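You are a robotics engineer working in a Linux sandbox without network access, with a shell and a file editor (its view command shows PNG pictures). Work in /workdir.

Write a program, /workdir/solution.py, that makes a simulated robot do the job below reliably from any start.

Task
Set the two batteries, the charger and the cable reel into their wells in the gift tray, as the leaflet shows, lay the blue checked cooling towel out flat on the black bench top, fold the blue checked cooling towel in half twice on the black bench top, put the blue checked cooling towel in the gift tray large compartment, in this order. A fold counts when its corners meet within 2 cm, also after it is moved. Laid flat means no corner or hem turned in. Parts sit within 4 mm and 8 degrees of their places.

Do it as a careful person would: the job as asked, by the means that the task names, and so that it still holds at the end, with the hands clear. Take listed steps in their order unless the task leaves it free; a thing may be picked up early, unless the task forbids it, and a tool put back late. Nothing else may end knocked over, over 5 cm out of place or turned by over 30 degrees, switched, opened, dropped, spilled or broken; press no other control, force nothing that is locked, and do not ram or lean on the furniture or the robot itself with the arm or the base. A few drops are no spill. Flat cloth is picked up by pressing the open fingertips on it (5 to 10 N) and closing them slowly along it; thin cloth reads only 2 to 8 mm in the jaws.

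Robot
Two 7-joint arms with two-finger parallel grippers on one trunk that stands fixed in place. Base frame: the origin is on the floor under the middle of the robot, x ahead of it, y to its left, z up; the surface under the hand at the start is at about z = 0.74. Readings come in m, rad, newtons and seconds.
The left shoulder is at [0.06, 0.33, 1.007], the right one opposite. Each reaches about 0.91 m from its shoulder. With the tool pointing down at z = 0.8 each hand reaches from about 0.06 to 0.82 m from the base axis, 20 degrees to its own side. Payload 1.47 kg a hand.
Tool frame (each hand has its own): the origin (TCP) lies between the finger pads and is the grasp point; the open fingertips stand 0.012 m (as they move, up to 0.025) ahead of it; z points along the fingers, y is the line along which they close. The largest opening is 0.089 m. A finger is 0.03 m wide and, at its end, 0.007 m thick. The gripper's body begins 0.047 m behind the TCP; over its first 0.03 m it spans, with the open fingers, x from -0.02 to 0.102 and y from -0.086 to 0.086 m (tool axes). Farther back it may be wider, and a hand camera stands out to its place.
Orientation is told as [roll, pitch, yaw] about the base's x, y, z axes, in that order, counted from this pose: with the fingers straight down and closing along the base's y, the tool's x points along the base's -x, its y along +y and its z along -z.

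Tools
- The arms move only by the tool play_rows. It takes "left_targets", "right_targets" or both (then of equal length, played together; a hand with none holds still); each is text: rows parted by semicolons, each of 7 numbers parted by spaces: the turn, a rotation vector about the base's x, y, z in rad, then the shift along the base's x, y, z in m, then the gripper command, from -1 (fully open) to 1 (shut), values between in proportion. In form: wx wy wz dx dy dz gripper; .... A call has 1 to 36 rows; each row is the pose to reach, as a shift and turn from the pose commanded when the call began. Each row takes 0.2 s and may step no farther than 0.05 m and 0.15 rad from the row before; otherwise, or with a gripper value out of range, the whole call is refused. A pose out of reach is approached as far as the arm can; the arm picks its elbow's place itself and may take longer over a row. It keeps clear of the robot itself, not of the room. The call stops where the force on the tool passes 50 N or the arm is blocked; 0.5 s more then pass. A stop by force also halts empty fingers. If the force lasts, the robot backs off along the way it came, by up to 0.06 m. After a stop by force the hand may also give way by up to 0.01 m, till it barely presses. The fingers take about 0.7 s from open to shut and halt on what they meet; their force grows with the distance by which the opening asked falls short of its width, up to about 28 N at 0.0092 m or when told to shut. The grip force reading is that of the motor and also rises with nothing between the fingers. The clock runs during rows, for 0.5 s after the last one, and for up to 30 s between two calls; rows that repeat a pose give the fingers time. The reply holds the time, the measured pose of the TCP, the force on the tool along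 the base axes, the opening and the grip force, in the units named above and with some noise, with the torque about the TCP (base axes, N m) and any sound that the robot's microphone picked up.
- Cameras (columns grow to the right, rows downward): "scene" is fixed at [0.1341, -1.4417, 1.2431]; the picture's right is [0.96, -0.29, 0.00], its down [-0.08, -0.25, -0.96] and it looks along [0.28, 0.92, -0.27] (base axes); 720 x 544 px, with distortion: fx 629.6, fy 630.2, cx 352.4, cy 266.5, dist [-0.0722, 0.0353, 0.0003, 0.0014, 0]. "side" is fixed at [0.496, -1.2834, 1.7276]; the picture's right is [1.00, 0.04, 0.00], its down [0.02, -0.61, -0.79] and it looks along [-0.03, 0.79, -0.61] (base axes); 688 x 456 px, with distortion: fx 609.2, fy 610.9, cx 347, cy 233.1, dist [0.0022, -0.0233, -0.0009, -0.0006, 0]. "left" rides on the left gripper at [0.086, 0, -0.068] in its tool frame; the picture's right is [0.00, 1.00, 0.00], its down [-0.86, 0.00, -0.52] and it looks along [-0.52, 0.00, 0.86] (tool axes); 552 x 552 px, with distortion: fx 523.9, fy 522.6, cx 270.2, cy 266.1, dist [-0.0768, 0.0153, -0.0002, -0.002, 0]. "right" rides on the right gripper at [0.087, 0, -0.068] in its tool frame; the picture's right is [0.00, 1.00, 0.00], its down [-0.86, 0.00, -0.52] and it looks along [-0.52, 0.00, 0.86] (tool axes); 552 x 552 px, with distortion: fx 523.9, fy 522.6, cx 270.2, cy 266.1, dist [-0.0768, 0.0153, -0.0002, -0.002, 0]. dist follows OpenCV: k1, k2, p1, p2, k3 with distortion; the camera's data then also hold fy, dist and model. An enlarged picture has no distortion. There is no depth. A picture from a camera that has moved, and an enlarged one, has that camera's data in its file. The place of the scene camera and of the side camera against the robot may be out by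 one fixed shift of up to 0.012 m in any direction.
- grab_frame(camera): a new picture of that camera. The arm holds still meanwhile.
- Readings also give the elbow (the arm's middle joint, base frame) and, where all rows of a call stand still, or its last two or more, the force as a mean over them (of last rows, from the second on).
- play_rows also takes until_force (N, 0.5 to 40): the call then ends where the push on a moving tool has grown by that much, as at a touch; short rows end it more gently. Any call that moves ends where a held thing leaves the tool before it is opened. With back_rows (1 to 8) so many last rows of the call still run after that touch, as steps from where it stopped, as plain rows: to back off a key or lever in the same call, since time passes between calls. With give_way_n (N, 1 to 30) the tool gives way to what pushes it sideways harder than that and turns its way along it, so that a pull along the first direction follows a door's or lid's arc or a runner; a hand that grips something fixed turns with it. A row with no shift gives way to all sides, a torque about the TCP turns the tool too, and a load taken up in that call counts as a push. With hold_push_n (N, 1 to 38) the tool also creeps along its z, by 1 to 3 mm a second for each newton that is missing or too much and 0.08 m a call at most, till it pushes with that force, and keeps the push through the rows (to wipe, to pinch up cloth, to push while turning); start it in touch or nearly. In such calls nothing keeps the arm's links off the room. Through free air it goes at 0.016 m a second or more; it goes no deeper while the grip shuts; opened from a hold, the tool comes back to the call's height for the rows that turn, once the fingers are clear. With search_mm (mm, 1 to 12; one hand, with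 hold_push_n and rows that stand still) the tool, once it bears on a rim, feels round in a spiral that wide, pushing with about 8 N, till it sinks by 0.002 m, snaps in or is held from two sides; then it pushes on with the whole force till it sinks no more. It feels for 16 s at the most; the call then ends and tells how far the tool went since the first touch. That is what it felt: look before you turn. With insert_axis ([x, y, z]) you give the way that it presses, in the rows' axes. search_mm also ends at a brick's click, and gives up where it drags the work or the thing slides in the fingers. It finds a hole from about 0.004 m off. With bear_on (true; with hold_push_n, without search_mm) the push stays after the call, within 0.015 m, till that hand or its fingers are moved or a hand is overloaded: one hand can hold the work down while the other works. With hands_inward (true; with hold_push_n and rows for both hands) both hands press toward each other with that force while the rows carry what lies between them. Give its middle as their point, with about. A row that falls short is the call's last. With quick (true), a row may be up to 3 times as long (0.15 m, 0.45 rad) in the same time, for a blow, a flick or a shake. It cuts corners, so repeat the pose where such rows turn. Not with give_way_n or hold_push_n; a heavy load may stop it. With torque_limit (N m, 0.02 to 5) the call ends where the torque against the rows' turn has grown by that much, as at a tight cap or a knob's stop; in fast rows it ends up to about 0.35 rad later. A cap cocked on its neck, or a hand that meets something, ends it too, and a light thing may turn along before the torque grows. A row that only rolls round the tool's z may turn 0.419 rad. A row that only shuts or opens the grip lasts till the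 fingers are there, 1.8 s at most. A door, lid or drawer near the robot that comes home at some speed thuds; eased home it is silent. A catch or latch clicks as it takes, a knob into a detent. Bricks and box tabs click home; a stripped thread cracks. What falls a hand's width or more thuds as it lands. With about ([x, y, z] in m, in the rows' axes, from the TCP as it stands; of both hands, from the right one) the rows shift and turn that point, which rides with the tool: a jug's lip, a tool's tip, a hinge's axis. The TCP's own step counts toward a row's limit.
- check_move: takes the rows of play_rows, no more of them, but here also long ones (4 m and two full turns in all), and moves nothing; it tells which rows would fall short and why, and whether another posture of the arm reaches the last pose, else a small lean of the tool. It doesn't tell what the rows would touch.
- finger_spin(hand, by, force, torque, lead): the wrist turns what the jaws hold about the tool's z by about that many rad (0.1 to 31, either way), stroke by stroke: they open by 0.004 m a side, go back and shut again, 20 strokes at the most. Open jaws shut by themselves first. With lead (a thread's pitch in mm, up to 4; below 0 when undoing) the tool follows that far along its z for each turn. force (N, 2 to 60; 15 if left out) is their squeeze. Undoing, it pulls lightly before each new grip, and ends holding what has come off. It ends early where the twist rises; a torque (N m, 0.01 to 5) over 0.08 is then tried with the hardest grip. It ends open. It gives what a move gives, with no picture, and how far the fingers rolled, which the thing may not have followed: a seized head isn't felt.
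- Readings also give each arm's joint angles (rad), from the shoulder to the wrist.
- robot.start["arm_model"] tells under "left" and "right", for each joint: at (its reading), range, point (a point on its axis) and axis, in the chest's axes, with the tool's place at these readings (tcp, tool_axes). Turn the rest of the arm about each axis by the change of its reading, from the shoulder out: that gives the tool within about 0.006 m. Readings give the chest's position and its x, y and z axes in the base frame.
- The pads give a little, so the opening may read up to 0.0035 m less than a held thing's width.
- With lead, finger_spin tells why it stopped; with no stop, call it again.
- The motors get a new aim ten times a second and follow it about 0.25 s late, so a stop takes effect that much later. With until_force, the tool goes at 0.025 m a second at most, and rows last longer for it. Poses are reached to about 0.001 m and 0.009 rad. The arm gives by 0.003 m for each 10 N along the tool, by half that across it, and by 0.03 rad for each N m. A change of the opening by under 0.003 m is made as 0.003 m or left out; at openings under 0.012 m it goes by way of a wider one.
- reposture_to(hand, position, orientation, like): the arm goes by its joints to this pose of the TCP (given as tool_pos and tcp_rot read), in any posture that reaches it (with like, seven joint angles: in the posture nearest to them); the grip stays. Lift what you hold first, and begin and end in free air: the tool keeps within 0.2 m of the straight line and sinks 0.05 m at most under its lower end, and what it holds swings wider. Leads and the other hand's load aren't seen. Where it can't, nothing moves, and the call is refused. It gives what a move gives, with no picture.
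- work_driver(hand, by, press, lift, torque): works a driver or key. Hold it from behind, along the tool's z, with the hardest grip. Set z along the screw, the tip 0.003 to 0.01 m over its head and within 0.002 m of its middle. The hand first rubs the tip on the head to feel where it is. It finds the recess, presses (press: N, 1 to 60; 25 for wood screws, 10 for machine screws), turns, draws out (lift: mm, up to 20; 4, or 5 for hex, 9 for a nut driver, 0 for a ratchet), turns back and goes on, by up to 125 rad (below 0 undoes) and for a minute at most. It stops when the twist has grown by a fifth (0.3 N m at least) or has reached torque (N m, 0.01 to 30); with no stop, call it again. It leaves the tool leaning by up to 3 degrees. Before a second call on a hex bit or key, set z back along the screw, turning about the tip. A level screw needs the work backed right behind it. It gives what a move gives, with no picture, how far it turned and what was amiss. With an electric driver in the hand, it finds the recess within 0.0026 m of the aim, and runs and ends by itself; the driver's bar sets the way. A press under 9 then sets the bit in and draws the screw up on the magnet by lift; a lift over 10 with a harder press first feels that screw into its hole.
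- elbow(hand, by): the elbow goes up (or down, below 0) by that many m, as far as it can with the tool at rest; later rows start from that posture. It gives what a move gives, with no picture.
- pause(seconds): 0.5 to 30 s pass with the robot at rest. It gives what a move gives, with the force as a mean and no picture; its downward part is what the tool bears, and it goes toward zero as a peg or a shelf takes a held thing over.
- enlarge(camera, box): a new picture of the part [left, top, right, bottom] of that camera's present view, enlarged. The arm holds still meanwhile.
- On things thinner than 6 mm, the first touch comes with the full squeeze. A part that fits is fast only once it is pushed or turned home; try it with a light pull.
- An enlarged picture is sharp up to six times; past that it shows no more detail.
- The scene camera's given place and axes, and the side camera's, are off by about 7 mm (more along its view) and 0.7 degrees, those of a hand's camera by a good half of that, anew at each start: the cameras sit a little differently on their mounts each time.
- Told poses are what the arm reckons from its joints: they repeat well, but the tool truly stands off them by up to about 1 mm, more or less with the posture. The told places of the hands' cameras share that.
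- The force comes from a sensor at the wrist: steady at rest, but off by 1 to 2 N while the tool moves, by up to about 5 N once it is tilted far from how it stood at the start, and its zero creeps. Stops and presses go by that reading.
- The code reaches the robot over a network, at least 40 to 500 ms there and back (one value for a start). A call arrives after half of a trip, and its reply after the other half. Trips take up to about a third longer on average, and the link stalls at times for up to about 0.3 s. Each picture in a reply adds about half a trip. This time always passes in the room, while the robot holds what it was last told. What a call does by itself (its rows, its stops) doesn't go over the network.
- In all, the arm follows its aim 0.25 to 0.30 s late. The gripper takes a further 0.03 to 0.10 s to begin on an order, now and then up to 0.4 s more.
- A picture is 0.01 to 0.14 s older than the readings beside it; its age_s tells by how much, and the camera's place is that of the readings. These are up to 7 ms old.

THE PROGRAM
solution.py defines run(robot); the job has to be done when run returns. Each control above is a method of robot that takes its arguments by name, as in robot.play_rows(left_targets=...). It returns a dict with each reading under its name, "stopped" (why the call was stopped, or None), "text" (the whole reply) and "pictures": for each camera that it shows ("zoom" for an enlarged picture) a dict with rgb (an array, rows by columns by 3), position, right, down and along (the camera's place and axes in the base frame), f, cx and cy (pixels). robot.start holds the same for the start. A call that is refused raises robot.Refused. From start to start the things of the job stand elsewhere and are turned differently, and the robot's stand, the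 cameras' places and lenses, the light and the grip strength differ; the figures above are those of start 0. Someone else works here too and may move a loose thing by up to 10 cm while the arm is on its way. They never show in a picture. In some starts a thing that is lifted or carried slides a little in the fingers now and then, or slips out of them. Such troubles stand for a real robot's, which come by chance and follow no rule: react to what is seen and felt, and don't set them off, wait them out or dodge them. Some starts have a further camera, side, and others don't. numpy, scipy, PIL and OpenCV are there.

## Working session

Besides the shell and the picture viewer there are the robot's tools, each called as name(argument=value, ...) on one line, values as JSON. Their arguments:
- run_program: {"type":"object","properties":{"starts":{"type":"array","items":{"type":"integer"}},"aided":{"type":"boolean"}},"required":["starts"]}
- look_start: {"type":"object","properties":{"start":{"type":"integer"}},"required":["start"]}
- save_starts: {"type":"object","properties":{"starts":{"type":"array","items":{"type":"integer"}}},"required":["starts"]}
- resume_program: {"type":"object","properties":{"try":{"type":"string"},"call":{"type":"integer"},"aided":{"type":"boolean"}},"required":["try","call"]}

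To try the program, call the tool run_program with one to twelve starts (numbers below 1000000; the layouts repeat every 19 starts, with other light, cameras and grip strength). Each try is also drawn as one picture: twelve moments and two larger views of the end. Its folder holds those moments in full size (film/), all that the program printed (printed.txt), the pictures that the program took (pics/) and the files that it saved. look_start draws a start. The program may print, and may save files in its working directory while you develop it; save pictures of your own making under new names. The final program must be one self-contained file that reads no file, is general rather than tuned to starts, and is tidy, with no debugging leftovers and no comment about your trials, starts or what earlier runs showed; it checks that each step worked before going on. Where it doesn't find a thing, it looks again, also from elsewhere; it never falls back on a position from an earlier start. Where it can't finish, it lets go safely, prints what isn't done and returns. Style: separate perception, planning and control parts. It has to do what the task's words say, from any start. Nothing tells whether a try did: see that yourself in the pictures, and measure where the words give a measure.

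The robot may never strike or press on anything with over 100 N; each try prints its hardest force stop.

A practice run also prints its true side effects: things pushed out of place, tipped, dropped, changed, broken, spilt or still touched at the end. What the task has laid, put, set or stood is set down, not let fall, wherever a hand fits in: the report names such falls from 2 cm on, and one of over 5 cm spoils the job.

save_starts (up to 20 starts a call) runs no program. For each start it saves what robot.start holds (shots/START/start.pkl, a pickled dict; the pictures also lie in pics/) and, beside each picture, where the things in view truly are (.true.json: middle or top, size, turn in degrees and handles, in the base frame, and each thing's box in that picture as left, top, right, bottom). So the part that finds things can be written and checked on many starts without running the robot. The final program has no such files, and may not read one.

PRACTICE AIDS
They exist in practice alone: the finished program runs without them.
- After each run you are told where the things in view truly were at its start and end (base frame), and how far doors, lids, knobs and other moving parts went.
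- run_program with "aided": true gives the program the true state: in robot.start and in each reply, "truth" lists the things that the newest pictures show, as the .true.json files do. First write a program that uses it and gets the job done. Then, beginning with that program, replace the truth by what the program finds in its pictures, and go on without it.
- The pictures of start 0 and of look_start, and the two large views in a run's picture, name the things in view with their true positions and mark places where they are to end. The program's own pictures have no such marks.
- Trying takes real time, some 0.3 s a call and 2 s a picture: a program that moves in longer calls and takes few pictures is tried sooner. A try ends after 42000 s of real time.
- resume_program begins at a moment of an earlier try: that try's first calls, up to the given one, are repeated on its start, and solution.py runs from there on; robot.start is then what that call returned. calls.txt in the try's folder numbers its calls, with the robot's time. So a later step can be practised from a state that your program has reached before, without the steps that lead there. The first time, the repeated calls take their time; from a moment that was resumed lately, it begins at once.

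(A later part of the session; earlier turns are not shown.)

```bash
cd /workdir/dev; cat d_ctl.py dbg2.py x5.py x11.py mkr.py lg.sh t16.py mix.py raw.py
```

```text
# ---------------------------------------------------------------- control
class Arms:
    """Moves the hands through poses and keeps the newest readings."""

    def __init__(self, robot):
        self.robot = robot
        self.reading = robot.start
        self.pose = {}
        for hand in HANDS:
            self.pose[hand] = Pose(np.zeros(3), 0.0, opening=robot.start[hand + "_opening"])
        self._take(robot.start)

    def _take(self, reply):
        self.reading = reply
        for hand, old in self.pose.items():
            axes = Rotation.from_euler("xyz", reply[hand + "_tcp_rot"]).as_matrix() @ TOOL_DOWN
            self.pose[hand] = Pose.from_axes(reply[hand + "_tool_pos"], axes, old.yaw, old.opening)

    def opening(self, hand):
        return self.reading[hand + "_opening"]

    def force(self, hand):
        return np.array(self.reading.get(hand + "_mean force", self.reading[hand + "_force"]))

    def load(self, hand):
        return np.concatenate([self.force(hand), self.reading[hand + "_wrist_torque"]])

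    def _rows(self, hand, poses):
        start = self.pose[hand]
        rows = []
        for pose in poses:
            turn = Rotation.from_matrix(pose.axes @ start.axes.T).as_rotvec()
            grip = np.clip(1 - 2 * pose.opening / FULL_OPENING, -1, 1)
            rows.append(" ".join("%.5f" % v for v in (*turn, *(pose.p - start.p), grip)))
        return "; ".join(rows)

    def _sample(self, paths, step, turn, jaw):
        """Cuts the hands' waypoint lists into rows of equal number."""
        rows = {hand: [] for hand in paths}
        last = {hand: self.pose[hand] for hand in paths}
        for goals in zip(*paths.values()):
            goals = dict(zip(paths, goals))
            count = max(max(np.linalg.norm(goals[h].p - last[h].p) / step,
                            last[h].turn_to(goals[h]) / turn,
                            abs(goals[h].opening - last[h].opening) / jaw) for h in paths)
            count = max(1, math.ceil(count - 1e-6))
            for hand in paths:
                rows[hand] += [last[hand].toward(goals[hand], (k + 1) / count) for k in range(count)]
            last = goals
        return rows

    def move(self, paths, step=0.04, turn=0.14, jaw=0.03, settle=0, **options):
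        """Takes each hand through its waypoints. Returns why it stopped early, or None."""
        paths = {h: [p] if isinstance(p, Pose) else list(p) for h, p in paths.items()}
        for hand in paths:
            paths[hand] += paths[hand][-1:] * settle
        for _ in range(8):
            rows = self._sample(paths, step, turn, jaw)
            count = min(36, *map(len, rows.values()))
            while count > 1 and any(self.pose[h].turn_to(p) > 3.0 for h in rows for p in rows[h][:count]):
                count -= 1
            reply = self.robot.play_rows(
                **{h + "_targets": self._rows(h, rows[h][:count]) for h in rows}, **options)
            for hand in rows:
                old, new = self.pose[hand], rows[hand][count - 1]
                self.pose[hand] = old.but(yaw=(old.yaw + new.yaw) / 2, opening=new.opening)
            self._take(reply)
            paths = {hand: rows[hand][count:] for hand in rows}
            if reply["stopped"] or not any(paths.values()):
                break
        return reply["stopped"]

    def pause(self, seconds):
        self._take(self.robot.pause(seconds=seconds))

    def swing(self, hand, pose):
        """Takes a hand to a pose by its joints, ending with the elbow up and the wrist untwisted."""
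        azimuth = angle_of(wrist_offset(hand, pose))
        side = -1 if hand == "left" else 1
        like = [side * azimuth, -0.1, 0.0, 1.9, 0.0, 1.2, side * (azimuth - pose.yaw) - math.pi]
        turn = Rotation.from_matrix(pose.axes @ TOOL_DOWN).as_euler("xyz")
        reply = self.robot.reposture_to(hand=hand, position=pose.p.tolist(), orientation=turn.tolist(), like=like)
        self.pose[hand] = self.pose[hand].but(yaw=pose.yaw)
        self._take(reply)

    def is_twisted(self, hand):
        joints = self.reading[hand + "_joint angles"]
        return abs(joints[2]) > 0.9 or abs(joints[4]) > 0.7 or joints[5] < 0

    def straighten(self, hand):
        """Brings a drifted arm back to its plain posture, with the hand where it is."""
        if self.is_twisted(hand):
            with contextlib.suppress(self.robot.Refused):
                self.swing(hand, self.pose[hand])

    def approach(self, goals):
        """Takes empty hands to their goals; long ways are made by the joints, so that the arms arrive untwisted."""
        for hand, goal in goals.items():
            now = self.pose[hand]
            if self.is_twisted(hand) or np.linalg.norm((goal.p - now.p)[:2]) > 0.15 or now.turn_to(goal) > 1.7:
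                self.move({hand: within_reach(hand, now.at_z(max(now.p[2], 0.9)))})
                with contextlib.suppress(self.robot.Refused):
                    self.swing(hand, within_reach(hand, goal.at_z(max(goal.p[2], 0.92))))
        return self.travel(goals, clear=0.83)

    def is_at(self, hand, pose):
        return np.linalg.norm(self.pose[hand].p - pose.p) < 0.008 and self.pose[hand].turn_to(pose) < 0.06

    def travel(self, goals, clear=0.0):
        """Takes hands through free air, no lower on the way than `clear`, and sees that they arrive."""
        paths = {}
        for hand, goal in goals.items():
            now = self.pose[hand]
            path = [now.at_z(max(now.p[2], clear)), goal.at_z(max(goal.p[2], clear)), goal]
            paths[hand] = [within_reach(hand, pose) for pose in path]
        for _ in range(2):
            if self.move(paths) and any(np.linalg.norm(self.force(hand)) > 15 for hand in goals):
                self.move({hand: self.pose[hand].shifted(0.05 * UP) for hand in goals})
            if all(self.is_at(hand, path[-1]) for hand, path in paths.items()):
                return True
            paths = {hand: path[1:] or path for hand, path in paths.items()}
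        for hand, path in paths.items():
            if not self.is_at(hand, path[-1]):
                self.move({hand: self.pose[hand].at_z(max(self.pose[hand].p[2], 0.9))})
                try:
                    self.swing(hand, path[-1].at_z(max(path[-1].p[2], 0.9)))
                except self.robot.Refused:
                    return False
                self.move({hand: path[-1]})
        return all(self.is_at(hand, path[-1]) for hand, path in paths.items())


class Eyes:
    """Takes pictures with the hands' cameras and keeps what is known about their mounts."""

    def __init__(self, robot):
        self.robot = robot
        self.mount = {hand: np.zeros(6) for hand in HANDS}

    def look(self, hand):
        return View(self.robot.grab_frame(camera=hand)["pictures"][hand], self.mount[hand])


# ---- debug layer (not in the final file)
import time, pickle
T0 = time.time()
np.set_printoptions(precision=3, suppress=True, linewidth=200)
def _fmt(x):
    if isinstance(x, (float, np.floating)): return "%.3f" % x
    if isinstance(x, (tuple, list)): return "(" + " ".join(_fmt(v) for v in x) + ")"
    return str(x)
def note(*a):
    with open("log.txt", "a") as f: f.write(" ".join(_fmt(x) for x in a) + "\n")
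class _D: n = 0; calls = 0; truth = None; arms = None; area = None
_take0 = Arms._take
def _take(s, r): _D.arms = s; _take0(s, r)
Arms._take = _take
_move0 = Arms.move
def _move(s, paths, **k):
    r = _move0(s, paths, **k)
    for h, p in paths.items():
        g = p if isinstance(p, Pose) else list(p)[-1]
        if not r and 'hold_push_n' not in k and (np.linalg.norm(g.p - s.pose[h].p) > 0.009 or g.turn_to(s.pose[h]) > 0.05):
            note('SHORT', h, g.p, g.yaw, g.lean, s.pose[h].p, s.pose[h].yaw, s.pose[h].lean, s.reading[h + '_joint angles'])
    if r and 'changed by as much' not in r: note('STOP', r, s.reading['clock'], *[s.pose[h].p for h in paths])
    return r
Arms.move = _move
def _look(s, hand):
    r = s.robot.grab_frame(camera=hand)
    pic = dict(r['pictures'][hand]); pic['truth'] = _D.truth = r.get('truth'); pic['mount'] = s.mount[hand]
    if _D.area: pic['area'] = (_D.area.edge, _D.area.tray.centre, _D.area.tray.yaw)
    pic['pose'] = {h: vars(p) for h, p in _D.arms.pose.items()}
    pickle.dump(pic, open('snap_%03d_%s.pkl' % (_D.n, hand), 'wb')); _D.n += 1
    return View(pic, s.mount[hand])
Eyes.look = _look
def trace(cls, *names):
    for name in names:
        def wrapped(*a, _f=getattr(cls, name), _n=name, **k):
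            r = _f(*a, **k)
            d = (r.p, r.yaw, r.misfit * 1000) if isinstance(r, Part) else r if isinstance(r, (bool, float, type(None), np.bool_)) else type(r).__name__
            note('<', _n, 'snap', _D.n, 't %.0f real %.0f' % (_D.arms.reading['clock'], time.time() - T0), d)
            return r
        setattr(cls, name, wrapped)
_fm = fit_mount
def fit_mount(s):
    m, e = _fm(s); note('mount', s[0][1].kind.name, (m * 1000).round(1), e.round(1)); return m, e
trace(Bench, 'get_to_know')
trace(PartSetter, 'try_to_set')
def check_held(e, tray, old, o):
    ts = [t for t in _D.truth or [] if e.kind.name in t['name']]
    t = min(ts, key=lambda t: np.linalg.norm(t['centre'] - e.p), default=None)
    note('held', e.kind.name[:3], _D.n - 1, t and ((t['centre'] - e.p) * 1000).round(1), t and t['tilt'], 'o', o, 'tray', ((tray.centre - old.centre) * 1000).round(1), tray.quality)
STILL = 1.0
def towel_truth():
    t = [t for t in _D.truth or [] if 'towel' in t['name']]
    if not t: return t
    c = np.array(t[0]['own_corners']); d = np.linalg.norm(c[:, None] - c, axis=2).max()
    return (str(c.round(3).tolist()).replace(' ', ''), t[0].get('lies_open'), 'spread %.0f' % (d * 1000) if d < 0.1 else '')
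def resumed_bench(robot):
    """Rebuilds the program's state at a resumed moment from /workdir/dev/state."""
    b = Bench(robot)
    for h, sg in (('left', 1), ('right', -1)):
        j = robot.start[h + '_joint angles']
        b.arms.pose[h].yaw = wrap(b.arms.pose[h].yaw, angle_of(wrist_offset(h, b.arms.pose[h])) + sg * (math.pi + j[6]))
        if b.arms.opening(h) < 0.012 and robot.start[h + '_grip_force'] > 10: b.arms.pose[h].opening = 0.
    return b
trace(ClothHandler, 'stroke')
trace(Spreader, 'lay_out', 'lay_triangle', 'trail')
_sv = ClothHandler.survey
def _survey(s, *a, **k):
    _D.area = s.area
    r = _sv(s, *a, **k); sh = r.shape
    note('survey', _D.n - 1, 'call', _D.calls, r.area / TOWEL_LONG / TOWEL_SHORT, sh and ((sh.sides * 1000).round(), round(sh.ragged * 1000), [round(c.blunt * 1000) for c in sh.corners]), *(towel_truth() or [])); return r
ClothHandler.survey = _survey
def zoom(a, h, box=(176, 270, 376, 470)):
    r = a.robot.enlarge(camera=h, box=list(box))
    pic = dict(r['pictures']['zoom']); pic['truth'] = _D.truth = r.get('truth')
    pickle.dump(pic, open('snap_%03d_z%s.pkl' % (_D.n, h[0]), 'wb')); _D.n += 1
def peek(cloth, tag, hand='left'):
    cloth.eyes.look(hand); note(tag, _D.n - 1, *(towel_truth() or []), *[(tips_of(cloth.arms.pose[h]), cloth.arms.force(h)) for h in HANDS if cloth.holds(h)])
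class Counting:
    def __init__(s, robot): s._r = robot
    def __getattr__(s, n):
        v = getattr(s._r, n)
        if n in ('start', 'Refused'): return v
        def f(**k):
            _D.calls += 1; return v(**k)
        return f
def scene(c, p, half=45, cam='scene'):
    pic = c.arms.robot.grab_frame(camera=cam)['pictures'][cam]; u, v = View(pic).pixels(p)
    r = c.arms.robot.enlarge(camera=cam, box=[int(u - half), int(v - half), int(u + half), int(v + half)])
    pic = dict(r['pictures']['zoom']); pic['truth'] = _D.truth = r.get('truth')
    pickle.dump(pic, open('snap_%03d_zs.pkl' % _D.n, 'wb')); _D.n += 1
_tr0 = Arms.travel
def _travel(s, goals, clear=0.0):
    j0 = {h: s.reading[h + '_joint angles'] for h in goals}
    r = _tr0(s, goals, clear)
    for h in goals:
        j = s.reading[h + '_joint angles']
        if JOINTS and (abs(j[2]) > 0.7 or abs(j[4]) > 0.7): note('J', h, s.pose[h].p, s.pose[h].yaw, np.round(j0[h][:6], 1), np.round(j[:6], 1))
    return r
Arms.travel = _travel
JOINTS = False
def true_part(kind, xy):
    ts = [t for t in _D.truth or [] if kind.name in t['name']]
    if kind is BATTERY and len(ts) > 1: return [(t['centre'], t['tilt']) for t in ts]
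    return [(t['centre'], t['yaw'], t['tilt']) for t in ts]
trace(PartSetter, 'clear_tray', 'take_out')
def rel(tag, cloth=None, hand=None):
    """corners relative to the lowest one, mm"""
    t = [t for t in _D.truth or [] if 'towel' in t['name']]
    if not t: return note(tag, _D.n - 1, 'no truth')
    c = np.array(t[0]['own_corners']); d = np.linalg.norm(c[:, None] - c, axis=2).max()
    note(tag, _D.n - 1, c.mean(0)[:2], ' '.join('%d,%d,%d' % tuple(v) for v in ((c - [*c.mean(0)[:2], .741]) * 1000).round()), 'SPREAD %.0f' % (d * 1000))
_run = run
_ci = ClothHandler.__init__
def _init(s, b):
    _ci(s, b); note('edge', s.area.edge, s.area.middle, 'call', _D.calls); _D.area = s.area
    pickle.dump((b.tray.centre, b.tray.yaw, b.eyes.mount, s.area.edge), open('state.pkl', 'wb'))
ClothHandler.__init__ = _init
trace(ClothHandler, 'shake_out'); trace(Folder, 'put_in_tray')
def run(robot):
    _run(Counting(robot)); note('END', _D.arms.reading['clock'], time.time() - T0)
def top(c, xy, tag, hand='left', d=0.3):
    v = c.view_from_above(hand, xy, d); rel(tag); return v
def brush(c, hand, a, b, h, step=0.012):
    sp = Corner(b, unit(a - b)); yaw = jaw_yaw(hand, sp)
    s, e = tip_pose(hand, a, h, yaw), tip_pose(hand, b, h, yaw)
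    c.arms.approach({hand: s.shifted(0.035 * UP)}); c.arms.move({hand: [s, e]}, step=step); note('  f', c.arms.force(hand)); c.arms.move({hand: e.at_z(0.84)})
def slide(c, hand, a, d, push=2.0):
    A = c.arms; yaw = jaw_yaw(hand, Corner(a, -unit(d))); s = tip_pose(hand, a, 0.008, yaw)
    A.approach({hand: s.shifted(0.03 * UP)}); A.move({hand: s}, step=0.01); A.move({hand: s.shifted(-0.008 * UP)}, step=0.002, until_force=push)
    note('  touch', tips_of(A.pose[hand])[2] * 1000, A.force(hand))
    A.move({hand: A.pose[hand].shifted(at_height(d, 0))}, step=0.004); note('  f', A.force(hand)); A.move({hand: A.pose[hand].at_z(0.84)})
def iron(c, hand, spots, along, opening, h, push=5.0):
    A = c.arms
    for k, xy in enumerate(spots):
        yaw = jaw_yaw(hand, Corner(xy, along)); s = tip_pose(hand, xy, h, yaw, opening=opening)
        (A.move if k else A.approach)({hand: s.shifted(0.03 * UP)})
        A.move({hand: s.shifted(0.003 * UP)}, step=0.012); A.move({hand: s.shifted(-0.004 * UP)}, step=0.003, until_force=push)
        note('  iron', tips_of(A.pose[hand])[2] * 1000, A.force(hand))
        A.move({hand: s.shifted(0.03 * UP)})
    A.move({hand: s.at_z(0.84)})
def hold(c, xy, ex, ey, push=6):
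    A = c.arms; yaw = wrap(angle_of(-ey), math.pi * 1.5)
    s = tip_pose('left', xy, 0.008, yaw, 0.45 * ey, 0.08)
    A.approach({'left': s.shifted(0.05 * UP)}); A.move({'left': s}, step=0.012)
    A.move({'left': s}, settle=3, hold_push_n=push, bear_on=True); note('  hold', tips_of(A.pose['left'])[2] * 1000, A.force('left'))
def run(robot):
    name, c = resume(robot); a = c.arms; f = Folder(c)
    shape = c.sheet(c.eyes.look('left')).shape; rel('half')
    ex, ey = shape.middle_of('near').inward, shape.middle_of('right').inward; M = shape.points.mean(0); P = shape.points[0]
    at = lambda x, y: P + x * ex + y * ey
    def shot(tag): scene(c, at_height(at(.06, .08), .75), 50); rel(tag)
    spot, target = shape.middle_of("left"), shape.middle_of("right")
    spot.p = spot.p + OFF * ex; target.p = target.p + OFF * ex
    start = c.take(TWO_LAYER_GRIP, {"left": spot}, {"left": jaw_yaw("left", spot)})["left"]
    turn = wrap(angle_of(-target.inward) - angle_of(spot.inward))
    c.carry({"left": fold_arc("left", start, target.p + GOAL * target.inward, turn, -LEAN * target.inward, RISE, 0.02)}, step=0.025)
    c.release("left", opening=0.04); shot('folded')
    hold(c, at(.074, .16), ex, ey)
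    for k, (p, q) in enumerate((((.074, .085), (.074, -.015)), ((.085, .09), (.15, -.012)), ((.06, .085), (-.008, -.012)))):
        brush(c, 'right', at(*p), at(*q), GAP); a.move({'right': a.pose['right'].at_z(.9)}); shot('brush%d' % k)
    a.move({'left': a.pose['left'].at_z(.85)}); c.bench.park('right')
    top(c, (M + target.p) / 2, 'done')
OFF, GOAL, LEAN, RISE, GAP = 0, .04, .3, .09, .007
"""python3 mkr.py x6.py  -> solution.py with the states of all runs embedded (keyed by tray place + run)"""
import sys,glob,pickle,subprocess,numpy as np
st={}
for a in sys.argv[2:]:
    run,call=a.split(':'); r,s=run.split('s'); d='/workdir/runs/%s_start%s/'%(r,s)
    t=[float(l.split()[1]) for l in open(d+'calls.txt') if l.split()[0]==call][0]
    c,y,m,e=pickle.load(open(d+'state.pkl','rb'))
    st[t]=(run,c.tolist(),float(y),{k:v.tolist() for k,v in m.items()},float(e),int(call))
open('_st.py','w').write('STATES = %r\n'%st+'''
def resume(robot):
    name, c, y, m, e, call = STATES[min(STATES, key=lambda t: abs(t - robot.start['clock']))]
    b = resumed_bench(Counting(robot)); b.tray = Tray(np.array(c), y); b.eyes.mount = {k: np.array(v) for k, v in m.items()}
    b.find_edge = lambda: e; _D.calls = call
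    pickle.dump((b.tray.centre, b.tray.yaw, b.eyes.mount, e), open('state.pkl', 'wb'))
    c = ClothHandler(b); _D.area = c.area; note(name)
    return name, c
''')
subprocess.run(['./mk.sh','_st.py',sys.argv[1]])
#!/bin/bash
# lg.sh GLOB [exclude-regex]
for d in /workdir/runs/$1; do echo "== $(basename $d)"; (grep -q '^edge' $d/log.txt && sed -n '/^edge/,$p' $d/log.txt || cat $d/log.txt) | grep -v "${2:-^  span\|^hover}" | sed 's/\b0\.\([0-9]\)/.\1/g' | cut -c1-200; done
"""t16.py COLS SIZE HALF run:snaps  -> plan view round the towel (x up, y left), true corners marked"""
from env import *
ims=[];lab=[]; half=float(sys.argv[3])
for a in sys.argv[4:]:
    run,nums=a.split(':'); r,s=run.split('s')
    for n in nums.split(','):
        n,_,k=n.partition('/')
        p=load(glob.glob('/workdir/runs/%s_start%s/snap_%03d_*.pkl'%(r,s,int(n)))[0]); v=View(p,p['mount']); t=tw(p)
        C=np.array(t['own_corners']); c=C[[int(q) for q in k]].mean(0) if k else np.array(t['centre'])
        N=int(sys.argv[2]); g=(np.arange(N)-N/2)*2*half/N; X,Y=np.meshgrid(c[0]-g,c[1]-g,indexing='ij')
        im=np.clip(v.sample(np.dstack([X,Y,np.full(X.shape,.745)]))[...,::-1],0,255).astype(np.uint8).copy()
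        for i,q in enumerate(v.on_level(v.pixels(C),.745)):
            q=tuple(int(u) for u in ((c[:2]-q)*N/2/half+N/2)[::-1]); cv2.circle(im,q,3,(0,0,255),1); cv2.putText(im,'%d'%i,(q[0]+3,q[1]+12),0,.4,(0,255,255),1)
        ims.append(im); lab.append('%s:%s'%(run,n))
mont('/workdir/v/a.jpg',ims,int(sys.argv[1]),int(sys.argv[2]),labels=lab)
"""mix.py SIZE 054s25:2,3,p6 ... one row per run; pN = plan view of snap N"""
import subprocess,cv2,numpy as np,sys
S=int(sys.argv[1]); rows=[]
for a in sys.argv[2:]:
    run,nums=a.split(':'); row=[]
    for n in nums.split(','):
        subprocess.run('python3 t16.py 1 %d .135 %s:%s'%(S,run,n[1:]) if n[0]=='p' else 'python3 raw.py 1 %d %s:%s'%(S,run,n),shell=True)
        im=cv2.imread('../v/a.jpg'); row.append(cv2.resize(im,(im.shape[1]*int(S*.76)//im.shape[0],int(S*.76)),interpolation=cv2.INTER_AREA))
    rows.append(np.hstack(row))
W=max(r.shape[1] for r in rows); cv2.imwrite('../v/a.jpg',np.vstack([np.pad(r,((0,0),(0,W-r.shape[1]),(0,0))) for r in rows]))
from ld import *
ims=[];lab=[]
for a in sys.argv[3:]:
    run,nums=a.split(':'); r,s=run.split('s')
    for n in nums.split(','):
        p=load(glob.glob('/workdir/runs/%s_start%s/snap_%03d_*.pkl'%(r,s,int(n)))[0])
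        ims.append(marked(p)); lab.append('%s:%s'%(run,n))
mont('/workdir/v/a.jpg',ims,int(sys.argv[1]),int(sys.argv[2]),labels=lab)
```

```bash
cd /workdir/dev; cat c_plan.py e_parts.py
```

```text
# ---------------------------------------------------------------- planning: the hands and the parts

CAMERA_AT = np.array([0.0865, 0.0, -0.068])
CAMERA_ALONG = np.array([-0.5177, 0.0, 0.8556])
CAMERA_TILT = 0.544
CARRY_LIFT = 0.046
GRIP_HEIGHT = 0.0065  # of the fingertips over a part's underside: they do not fit between a well's brackets


def fingertip_lead(opening):
    """How far the fingertips stand ahead of the TCP; they swing forward as they close."""
    return math.sqrt(0.055 ** 2 - (opening / 2 - 0.0085) ** 2) - 0.03


def middle_yaw(hand, xy):
    """The yaw in the middle of the wrist's range, with the camera facing away from the shoulder."""
    return angle_of(xy[:2] - SHOULDER[hand]) + SIDE[hand] * math.pi


def is_comfortable(hand, pose, tray=None):
    """Whether the arm takes this pose well inside its limits and clear of the leaflet."""
    offset = wrist_offset(hand, pose)
    outline = pose.p + np.array([[0.115, 0, -0.05], [0, 0.07, -0.05], [0, -0.07, -0.05], [0, 0, 0.02]]) @ pose.axes.T
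    return (arm_stretch(hand, pose) < MOST_STRETCH and np.linalg.norm(offset) > 0.18 + 0.08 * np.linalg.norm(pose.lean)
            and abs(pose.yaw - angle_of(offset) - SIDE[hand] * math.pi) < 2.75
            and not (tray and tray.in_leaflet_zone(outline).any()))


def viewpoint(hand, target, distance, yaw, tray=None, tilt=CAMERA_TILT):
    """A comfortable pose from which the hand's camera looks at the target.

    The hand's tilt is kept near the given one, by default that for a view straight down."""
    for change in (0, -1, 1, -2, 2, -3, 3, -4, 4, -5, 5, -6):
        pose = Pose(np.zeros(3), yaw, heading(yaw) * (tilt + 0.11 * change))
        pose.p = target - pose.axes @ (CAMERA_AT + distance * CAMERA_ALONG)
        if pose.p[2] > 0.83 and is_comfortable(hand, pose, tray):
            return pose
    return None


def calibration_poses(hand, target, tray):
    """Views of one spot from near and far and from several sides."""
    poses = []
    for quarters, distance, aside in ((0, 0.36, 0.1), (0, 0.36, -0.1), (0, 0.19, 0.0), (1, 0.19, 0.0),
                                      (1, 0.36, -0.1), (-1, 0.36, 0.1), (-1, 0.19, 0.0)):
        yaw = middle_yaw(hand, target) + quarters * math.pi / 2
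        spot = target + at_height(left_of(heading(yaw)) * aside, 0.0)
        poses.append(viewpoint(hand, spot, distance, yaw, tray, tilt=0.1 if quarters else CAMERA_TILT))
    return [pose for pose in poses if pose and np.linalg.norm(pose.lean) < 0.7]


def parking_pose(hand):
    return Pose([0.32, SIDE[hand] * 0.58, 1.05], SIDE[hand] * math.pi)


def upright_pose(hand, xy, tip_z, yaw, opening, tray):
    """The upright pose with the fingertips at a place; of the two yaws that do, the more comfortable."""
    p, yaw = at_height(xy, tip_z + fingertip_lead(opening)), wrap(yaw, middle_yaw(hand, xy), math.pi)
    poses = [Pose(p, yaw + turn, opening=opening) for turn in (0.0, math.pi, -math.pi)]
    return next((pose for pose in poses if is_comfortable(hand, pose, tray)), poses[0])


def grasp_pose(hand, part, tray, others):
    """Where the TCP goes to take a part across its width."""
    kind, yaw = part.kind, part.yaw
    if kind is REEL:  # the jaws close past whatever stands nearest
        wall = tray.points(at_height(np.clip(tray.local(part.p), -TRAY_HALF, TRAY_HALF), 0.0))[:2] - part.p[:2]
        near = [unit((o.p - part.p)[:2]) * (o.gap_to(part) - o.kind.length / 2) for o in others if o.gap_to(part) > 0.03]
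        yaw = angle_of(min([wall, *near], key=np.linalg.norm))
    return upright_pose(hand, part.p[:2], BENCH_Z + GRIP_HEIGHT, yaw, kind.width, tray).but(opening=kind.width + 0.014)


def ground_under(points, tray, parts):
    """The height of the highest thing under some points of the plan."""
    ground = tray.ground_under(points).max()
    for part in parts:
        along, across = ((points - part.p[:2]) @ np.column_stack([heading(part.yaw), left_of(heading(part.yaw))])).T
        if np.any((np.abs(along) < part.kind.length / 2) & (np.abs(across) < part.kind.width / 2)):
            ground = max(ground, part.p[2] + part.kind.height / 2)
    return ground


def stray_grasps(hand, kind, outline, tray, others):
    """Poses, best first and all unlike, in which the fingers get down beside a part that lies anyhow."""
    middle, lie, _, _ = bounding_box(outline)
    top = tray.ground_under(middle + 0.7 * (outline - middle)).max() + kind.height
    finger = np.stack(np.meshgrid(np.linspace(-0.016, 0.016, 17), np.linspace(0.002, 0.0135, 7)), axis=-1).reshape(-1, 2)
    found = []
    for turn, aside in itertools.product(np.arange(24) * math.pi / 24, (0.0, 0.004, -0.004, 0.008, -0.008, 0.012, -0.012)):
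        axes = np.array([heading(lie + turn), left_of(heading(lie + turn))])
        low, high = np.percentile((outline - middle) @ axes[1], [0, 100])
        fingers = np.vstack([finger + [aside, high], -finger + [aside, low]]) @ axes + middle
        tips = max(ground_under(fingers, tray, others) + 0.0015, top - 0.016)
        skew = 0.0 if kind is REEL else abs(wrap(turn, 0.0, math.pi / 2))
        bite = top - tips - (0.007 if kind is BATTERY and high - low < 0.05 else 0.0)
        if bite > 0.003 and skew < 0.3 and high - low < FULL_OPENING - 0.01:
            pose = upright_pose(hand, middle + [aside, (low + high) / 2] @ axes, tips, lie + turn, high - low + 0.007, tray)
            found.append((min(bite, 0.01) - 0.01 * skew - 0.2 * abs(aside) - 0.02 * (high - low), pose))
    poses = []
    for _, pose in sorted(found, key=lambda entry: -entry[0]):
        if all(abs(wrap(pose.yaw - better.yaw, 0.0, math.pi)) > 0.7 for better in poses):
            poses.append(pose)
    return poses


def spare_spot(tray, parts):
    """A clear place on the bench, left of the tray."""
    spots = [tray.points([x, y, 0.0])[:2] for y in (0.23, 0.31) for x in (-0.1, -0.02, 0.05)]
    return max(spots, key=lambda spot: min([0.11] + [np.linalg.norm(part.p[:2] - spot) for part in parts]))


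def carried(part, before, after):
    """Where a part goes with an upright hand that moves from one pose to another."""
    turn = after.yaw - before.yaw
    return replace(part, p=after.p + Rotation.from_rotvec(turn * UP).apply(part.p - before.p), yaw=part.yaw + turn)


def pose_to_set(hand, pose, part, seat):
    """The upright pose that brings a part, now held at `pose`, to its seat."""
    yaw = wrap(pose.yaw + seat.yaw - part.yaw, middle_yaw(hand, seat.p))
    if part.kind is REEL:
        yaw = wrap(seat.yaw, pose.yaw, math.pi)
    goal = Pose(pose.p, yaw, opening=pose.opening)
    return goal.shifted(seat.p - carried(part, pose, goal).p)


# ---------------------------------------------------------------- the job: getting to know the bench

class Unfinished(Exception):
    """A step that could not be done."""


class Bench:
    """The robot at the bench, and what it has seen there."""

    def __init__(self, robot):
        self.arms, self.eyes = Arms(robot), Eyes(robot)
        self.tray = None
        self.parts = []

    def park(self, hand):
        self.arms.travel({hand: parking_pose(hand)}, clear=0.9)
        self.arms.straighten(hand)

    def look_at(self, hand, xy, distance):
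        """A picture of a spot on the bench from above, or None where the arm cannot take one."""
        target = at_height(xy, BENCH_Z)
        pose = (viewpoint(hand, target, distance, SIDE[hand] * math.pi, self.tray)
                or viewpoint(hand, target, distance, middle_yaw(hand, target), self.tray))
        if pose is None:
            return None
        if self.arms.pose[hand].opening == 0:
            pose.opening = 0.0
        self.arms.travel({hand: pose}, clear=0.86)
        return self.eyes.look(hand)

    def locate_tray(self):
        """Searches for the tray, then measures it from straight above."""
        spots = [] if self.tray is None else [self.tray.centre]
        for xy in spots + [(0.5, -0.3), (0.65, -0.3), (0.5, -0.55), (0.5, -0.05), (0.35, -0.3)]:
            view = self.look_at("right", xy, 0.55)
            tray = view and find_tray(view)
            view = tray and self.look_at("right", tray.centre + [0.0, -0.02], 0.45)
            tray = view and find_tray(view)
            if tray:
                self.tray = tray
                return
        raise Unfinished("the gift tray was not found")

    def find_edge(self):
        """How far ahead the bench begins."""
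        for xy in ((0.35, 0.0), (0.45, -0.1), (0.3, 0.1)):
            view = self.look_at("right", xy, 0.45)
            edge = view and find_bench_edge(view)
            if edge:
                return edge
        raise Unfinished("the bench's edge was not found")

    def note_parts(self, view, kinds=(BATTERY, CHARGER, REEL)):
        seen = [part for kind in kinds for part in find_parts(view, kind, self.tray)]
        self.parts = seen + [old for old in self.parts if all(old.gap_to(new) > 0.025 for new in seen)]
        return seen

    def search_parts(self, enough):
        """Looks over the bench, nearer and nearer, until `enough` holds for the parts seen."""
        near = [(-0.12, -0.08), (-0.12, 0.17), (-0.08, 0.4), (-0.1, -0.25), (0.0, 0.0), (0.12, 0.45), (-0.15, 0.62)]
        for distance, shift in ((0.5, (0.0, 0.0)), (0.36, (-0.04, 0.1)), (0.42, (0.05, -0.06))):
            for spot in near:
                if enough(self.parts):
                    return True
                xy = self.tray.points(at_height(np.add(spot, shift), 0.0))
                view = xy[1] < 0.3 and self.look_at("right", xy, distance)
                if view:
                    self.note_parts(view)
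        return enough(self.parts)

    def calibrate(self, hand):
        """Finds how a hand's camera sits on its mount, from several views of one resting part."""
        for _ in range(3):
            plans = [(calibration_poses(hand, part.p, self.tray), part) for part in self.parts if part.kind is not CHARGER]
            poses, part = max(plans, key=lambda plan: len(plan[0]) + 0.5 * (plan[1].kind is REEL), default=([], None))
            sightings = []
            for pose in poses:
                self.arms.travel({hand: pose}, clear=0.86)
                view = self.eyes.look(hand)
                seen = [new for new in self.note_parts(view, [part.kind]) if new.gap_to(part) < 0.03]
                sightings += [(view.picture, new) for new in seen[:1]]
            if len(sightings) < max(2, len(poses) - 2):
                self.parts = [other for other in self.parts if other is not part]
                continue
            mount, misfits = fit_mount(sightings)
            if np.median(misfits) < 1.0 and misfits.max() < 3.0:
                self.eyes.mount[hand] = mount
                return

    def get_to_know(self):
        self.park("left")
        self.locate_tray()
        self.search_parts(lambda parts: len(parts) >= len(WELLS))
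        self.calibrate("right")
        self.park("right")
        self.calibrate("left")
        self.park("left")
        self.locate_tray()


# ---------------------------------------------------------------- the job: parts into their wells

class PartSetter:
    """Sets the parts into their wells with the right hand."""
    hand = "right"

    def __init__(self, bench):
        self.bench, self.arms, self.eyes = bench, bench.arms, bench.eyes
        self.filled, self.troubled = [], False

    @property
    def seated(self):
        return [self.bench.tray.seat(well) for well in self.filled]

    def set_all(self):
        for _ in range(3):
            for well in WELLS:
                if well not in self.filled:
                    self.fill(well)
            if self.troubled:  # a part that fell may have knocked another
                self.filled = list(filter(self.is_seated, WELLS))
            if len(self.filled) == len(WELLS):
                return
        raise Unfinished("the parts do not stay in their wells")

    def fill(self, well):
        for _ in range(10):
            if self.troubled and self.clear_tray(well) or self.try_to_set(well):
                self.filled.append(well)
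                return
            self.troubled = True
        raise Unfinished("the %s is not in its well" % well[0].name)

    def try_to_set(self, well):
        part = self.hover_over(well[0])
        held = part and self.pick_up(part)
        return bool(held) and self.insert(held, well) and self.is_seated(well)

    def hover_over(self, kind):
        """Brings the open hand just above a loose part and returns the part once it is seen at rest there."""
        bench, part = self.bench, None
        for _ in range(10):
            if part is None:
                if not bench.search_parts(lambda parts: any(part.kind is kind for part in parts)):
                    return None
                part, lift = next(part for part in bench.parts if part.kind is kind), 0.07
            grasp = grasp_pose(self.hand, part, bench.tray, bench.parts)
            self.arms.travel({self.hand: grasp.shifted(lift * UP).but(opening=FULL_OPENING)}, clear=grasp.p[2] + lift)
            view = self.eyes.look(self.hand)
            bench.parts = [other for other in bench.parts if other is not part]
            seen = min(bench.note_parts(view, [kind]), key=part.gap_to, default=None)
            if seen and lift < 0.05 and seen.gap_to(part) < 0.002:
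                return pointed_right_way(view, seen)
            lift = 0.04 if seen and seen.gap_to(part) < 0.02 else 0.07
            part = seen
        return None

    def lower(self, goal, guarded=0.024):
        """Lowers the hand, for the last part of the way by touch. Returns how far above the goal it stopped."""
        arms, hand = self.arms, self.hand
        arms.move({hand: goal.at_z(min(goal.p[2] + guarded, arms.pose[hand].p[2]))}, step=0.02)
        arms.move({hand: goal}, step=0.003, until_force=3.5)
        return arms.pose[hand].p[2] - goal.p[2]

    def grip_at(self, grasp, shut_to, rise=0.0):
        """Lowers the open fingers to a grasp and shuts them. False if they were held up or have caught nothing."""
        arms, hand = self.arms, self.hand
        short = self.lower(grasp, 0.028)
        if short > 0.007:
            return False
        arms.move({hand: grasp.shifted((rise + 1.3 * max(short, 0.0)) * UP).but(opening=shut_to)}, jaw=0.012, settle=1)
        return self.holds()

    def holds(self):
        return self.arms.opening(self.hand) > self.arms.pose[self.hand].opening + 0.008

    def let_go(self, rise=0.06):
        arms, hand = self.arms, self.hand
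        arms.move({hand: arms.pose[hand].but(opening=min(arms.opening(hand) + 0.007, FULL_OPENING))}, jaw=0.1, settle=1)
        arms.move({hand: arms.pose[hand].shifted(rise * UP)}, step=0.02)

    def pick_up(self, part):
        """Grips and lifts a part. Returns it as it hangs in the hand, or None."""
        arms, hand, kind = self.arms, self.hand, part.kind
        grasp = grasp_pose(hand, part, self.bench.tray, self.bench.parts)
        grasp.yaw = wrap(grasp.yaw, arms.pose[hand].yaw, math.pi)
        if self.grip_at(grasp, max(kind.width - 0.02, 0.0)) and abs(arms.opening(hand) - kind.width) < 0.005:
            before = arms.pose[hand]
            self.bench.parts = [other for other in self.bench.parts if other.gap_to(part) > 0.02]
            arms.move({hand: before.shifted(CARRY_LIFT * UP)}, step=0.025)
            if self.holds():
                return carried(replace(part, yaw=before.yaw) if kind is REEL else part, before, arms.pose[hand])
        self.let_go()
        return None

    def insert(self, held, well):
        """Carries the held part to its well and lets it in. A part that will not go in is set aside."""
        arms, hand, bench = self.arms, self.hand, self.bench
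        at, depth = arms.pose[hand], WELL_RIM + 0.001 + fingertip_lead(held.kind.width)
        for aside in ((0, 0), (0, 0.0018), (0.002, 0), (-0.002, 0), (0, -0.0018)):
            arms.travel({hand: pose_to_set(hand, at, held, bench.tray.seat(well)).at_z(at.p[2])}, clear=at.p[2])
            tray = refine_tray(self.eyes.look(hand), bench.tray, 0.005)
            check_held(carried(held, at, arms.pose[hand]), tray, bench.tray, arms.opening(hand))
            if tray.quality < 0.13 or not self.holds():
                break
            bench.tray = replace(bench.tray, centre=bench.tray.centre + (tray.seat(well).p - bench.tray.seat(well).p)[:2])
            short = self.lower(pose_to_set(hand, at, held, tray.seat(well)).shifted(at_height(aside, 0.0)).at_z(depth))
            note("lowered", short * 1000, arms.force(hand))
            if short < 0.002 and self.holds():
                self.let_go(0.025)
                return True
            arms.move({hand: arms.pose[hand].at_z(at.p[2])}, step=0.02)
            if short > 0.0075:  # higher than a bracket would hold it: it has slid in the fingers
                break
        self.set_aside(held.kind, CARRY_LIFT)
        return False

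    def set_aside(self, kind, lift):
        """Sets a held part, whose underside is at most `lift` over the bench, down at a clear place."""
        arms, hand = self.arms, self.hand
        spot, now = spare_spot(self.bench.tray, self.bench.parts), arms.pose[hand]
        if self.holds():
            arms.travel({hand: now.but(p=at_height(spot, now.p[2]), yaw=np.clip(now.yaw, -5.0, 0.0))})
        if self.holds():
            self.lower(arms.pose[hand].shifted(-(lift + 0.002) * UP), lift)
            self.bench.parts.insert(0, Part(kind, at_height(spot, BENCH_Z + kind.height / 2), now.yaw))
        self.let_go()

    def is_seated(self, well):
        """Feels the top of what is in a well: a part that rests on the brackets stands too high."""
        arms, hand, seat = self.arms, self.hand, self.bench.tray.seat(well)
        goal = upright_pose(hand, seat.p[:2], TRAY_FLOOR + seat.kind.height - 0.004, seat.yaw, 0.0, self.bench.tray)
        goal.yaw = wrap(goal.yaw, arms.pose[hand].yaw, math.pi)
        arms.travel({hand: goal.shifted(0.03 * UP)}, clear=goal.p[2] + 0.03)
        error = self.lower(goal) - 0.004
        arms.move({hand: arms.pose[hand].at_z(0.83)})
        note("seated", error * 1000)
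        return abs(error) < 0.002

    def look_for_stray(self, kind):
        bench, outline, xy = self.bench, None, self.bench.tray.centre
        for distance in (0.5, 0.3):
            view = bench.look_at(self.hand, xy, distance)
            closer = view and find_stray(view, kind, bench.tray, self.seated)
            note("stray", _D.n - 1, closer is not None and bounding_box(closer), true_part(kind, xy))
            if closer is None:
                break
            outline, xy = closer, bounding_box(closer)[0]
        return outline

    def clear_tray(self, well):
        """Takes out a part that has come to lie in the tray or at its wall. True if it lies in its well instead."""
        bench, kind = self.bench, well[0]
        bench.locate_tray()
        for attempt in range(9):
            outline = self.look_for_stray(kind)
            if outline is None:
                break
            if np.linalg.norm(bounding_box(outline)[0] - bench.tray.seat(well).p[:2]) < 0.003 and self.is_seated(well):
                return True
            others = self.seated + [part for part in bench.parts if part.kind is not kind]
            grasps = stray_grasps(self.hand, kind, outline, bench.tray, others)[:2]
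            if attempt % 3 >= len(grasps):
                self.drag(outline)
            elif self.take_out(kind, grasps[attempt % 3]):
                break
        return False

    def take_out(self, kind, grasp):
        arms, hand = self.arms, self.hand
        arms.travel({hand: grasp.at_z(0.83)}, clear=0.83)
        shut_to = max(grasp.opening - 0.038, 0.0)
        if self.grip_at(grasp, shut_to, fingertip_lead(shut_to) - fingertip_lead(grasp.opening)):
            tips = arms.pose[hand].p[2] - fingertip_lead(arms.opening(hand))
            arms.move({hand: arms.pose[hand].shifted(0.036 * UP)}, step=0.02)
            note("taken", arms.opening(hand), tips, true_part(kind, grasp.p))
            if self.holds():
                self.set_aside(kind, tips + 0.036 - BENCH_Z - 0.003)
                return True
        self.let_go()
        return False

    def drag(self, outline):
        """Presses lightly on a part that the fingers cannot get round and draws it away from the walls."""
        arms, hand, tray = self.arms, self.hand, self.bench.tray
        middle, lie, _, _ = bounding_box(outline)
        x, y = tray.local(middle)
        toward = tray.points([0.0, WELLS_Y if y < DIVIDER_Y else COMPARTMENT_Y, 0.0])[:2] - middle
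        goal = upright_pose(hand, middle, TRAY_FLOOR + 0.01, lie, 0.0, tray)
        arms.travel({hand: goal.at_z(0.84)}, clear=0.84)
        self.lower(goal, 0.05)
        shift = unit(toward) * (0.03 if tray.covers(middle) else -0.03)
        arms.move({hand: arms.pose[hand].shifted(at_height(shift, 0.0))}, step=0.004, hold_push_n=3)
        note("dragged", arms.pose[hand].p, arms.force(hand))
        arms.move({hand: arms.pose[hand].at_z(0.84)})
```

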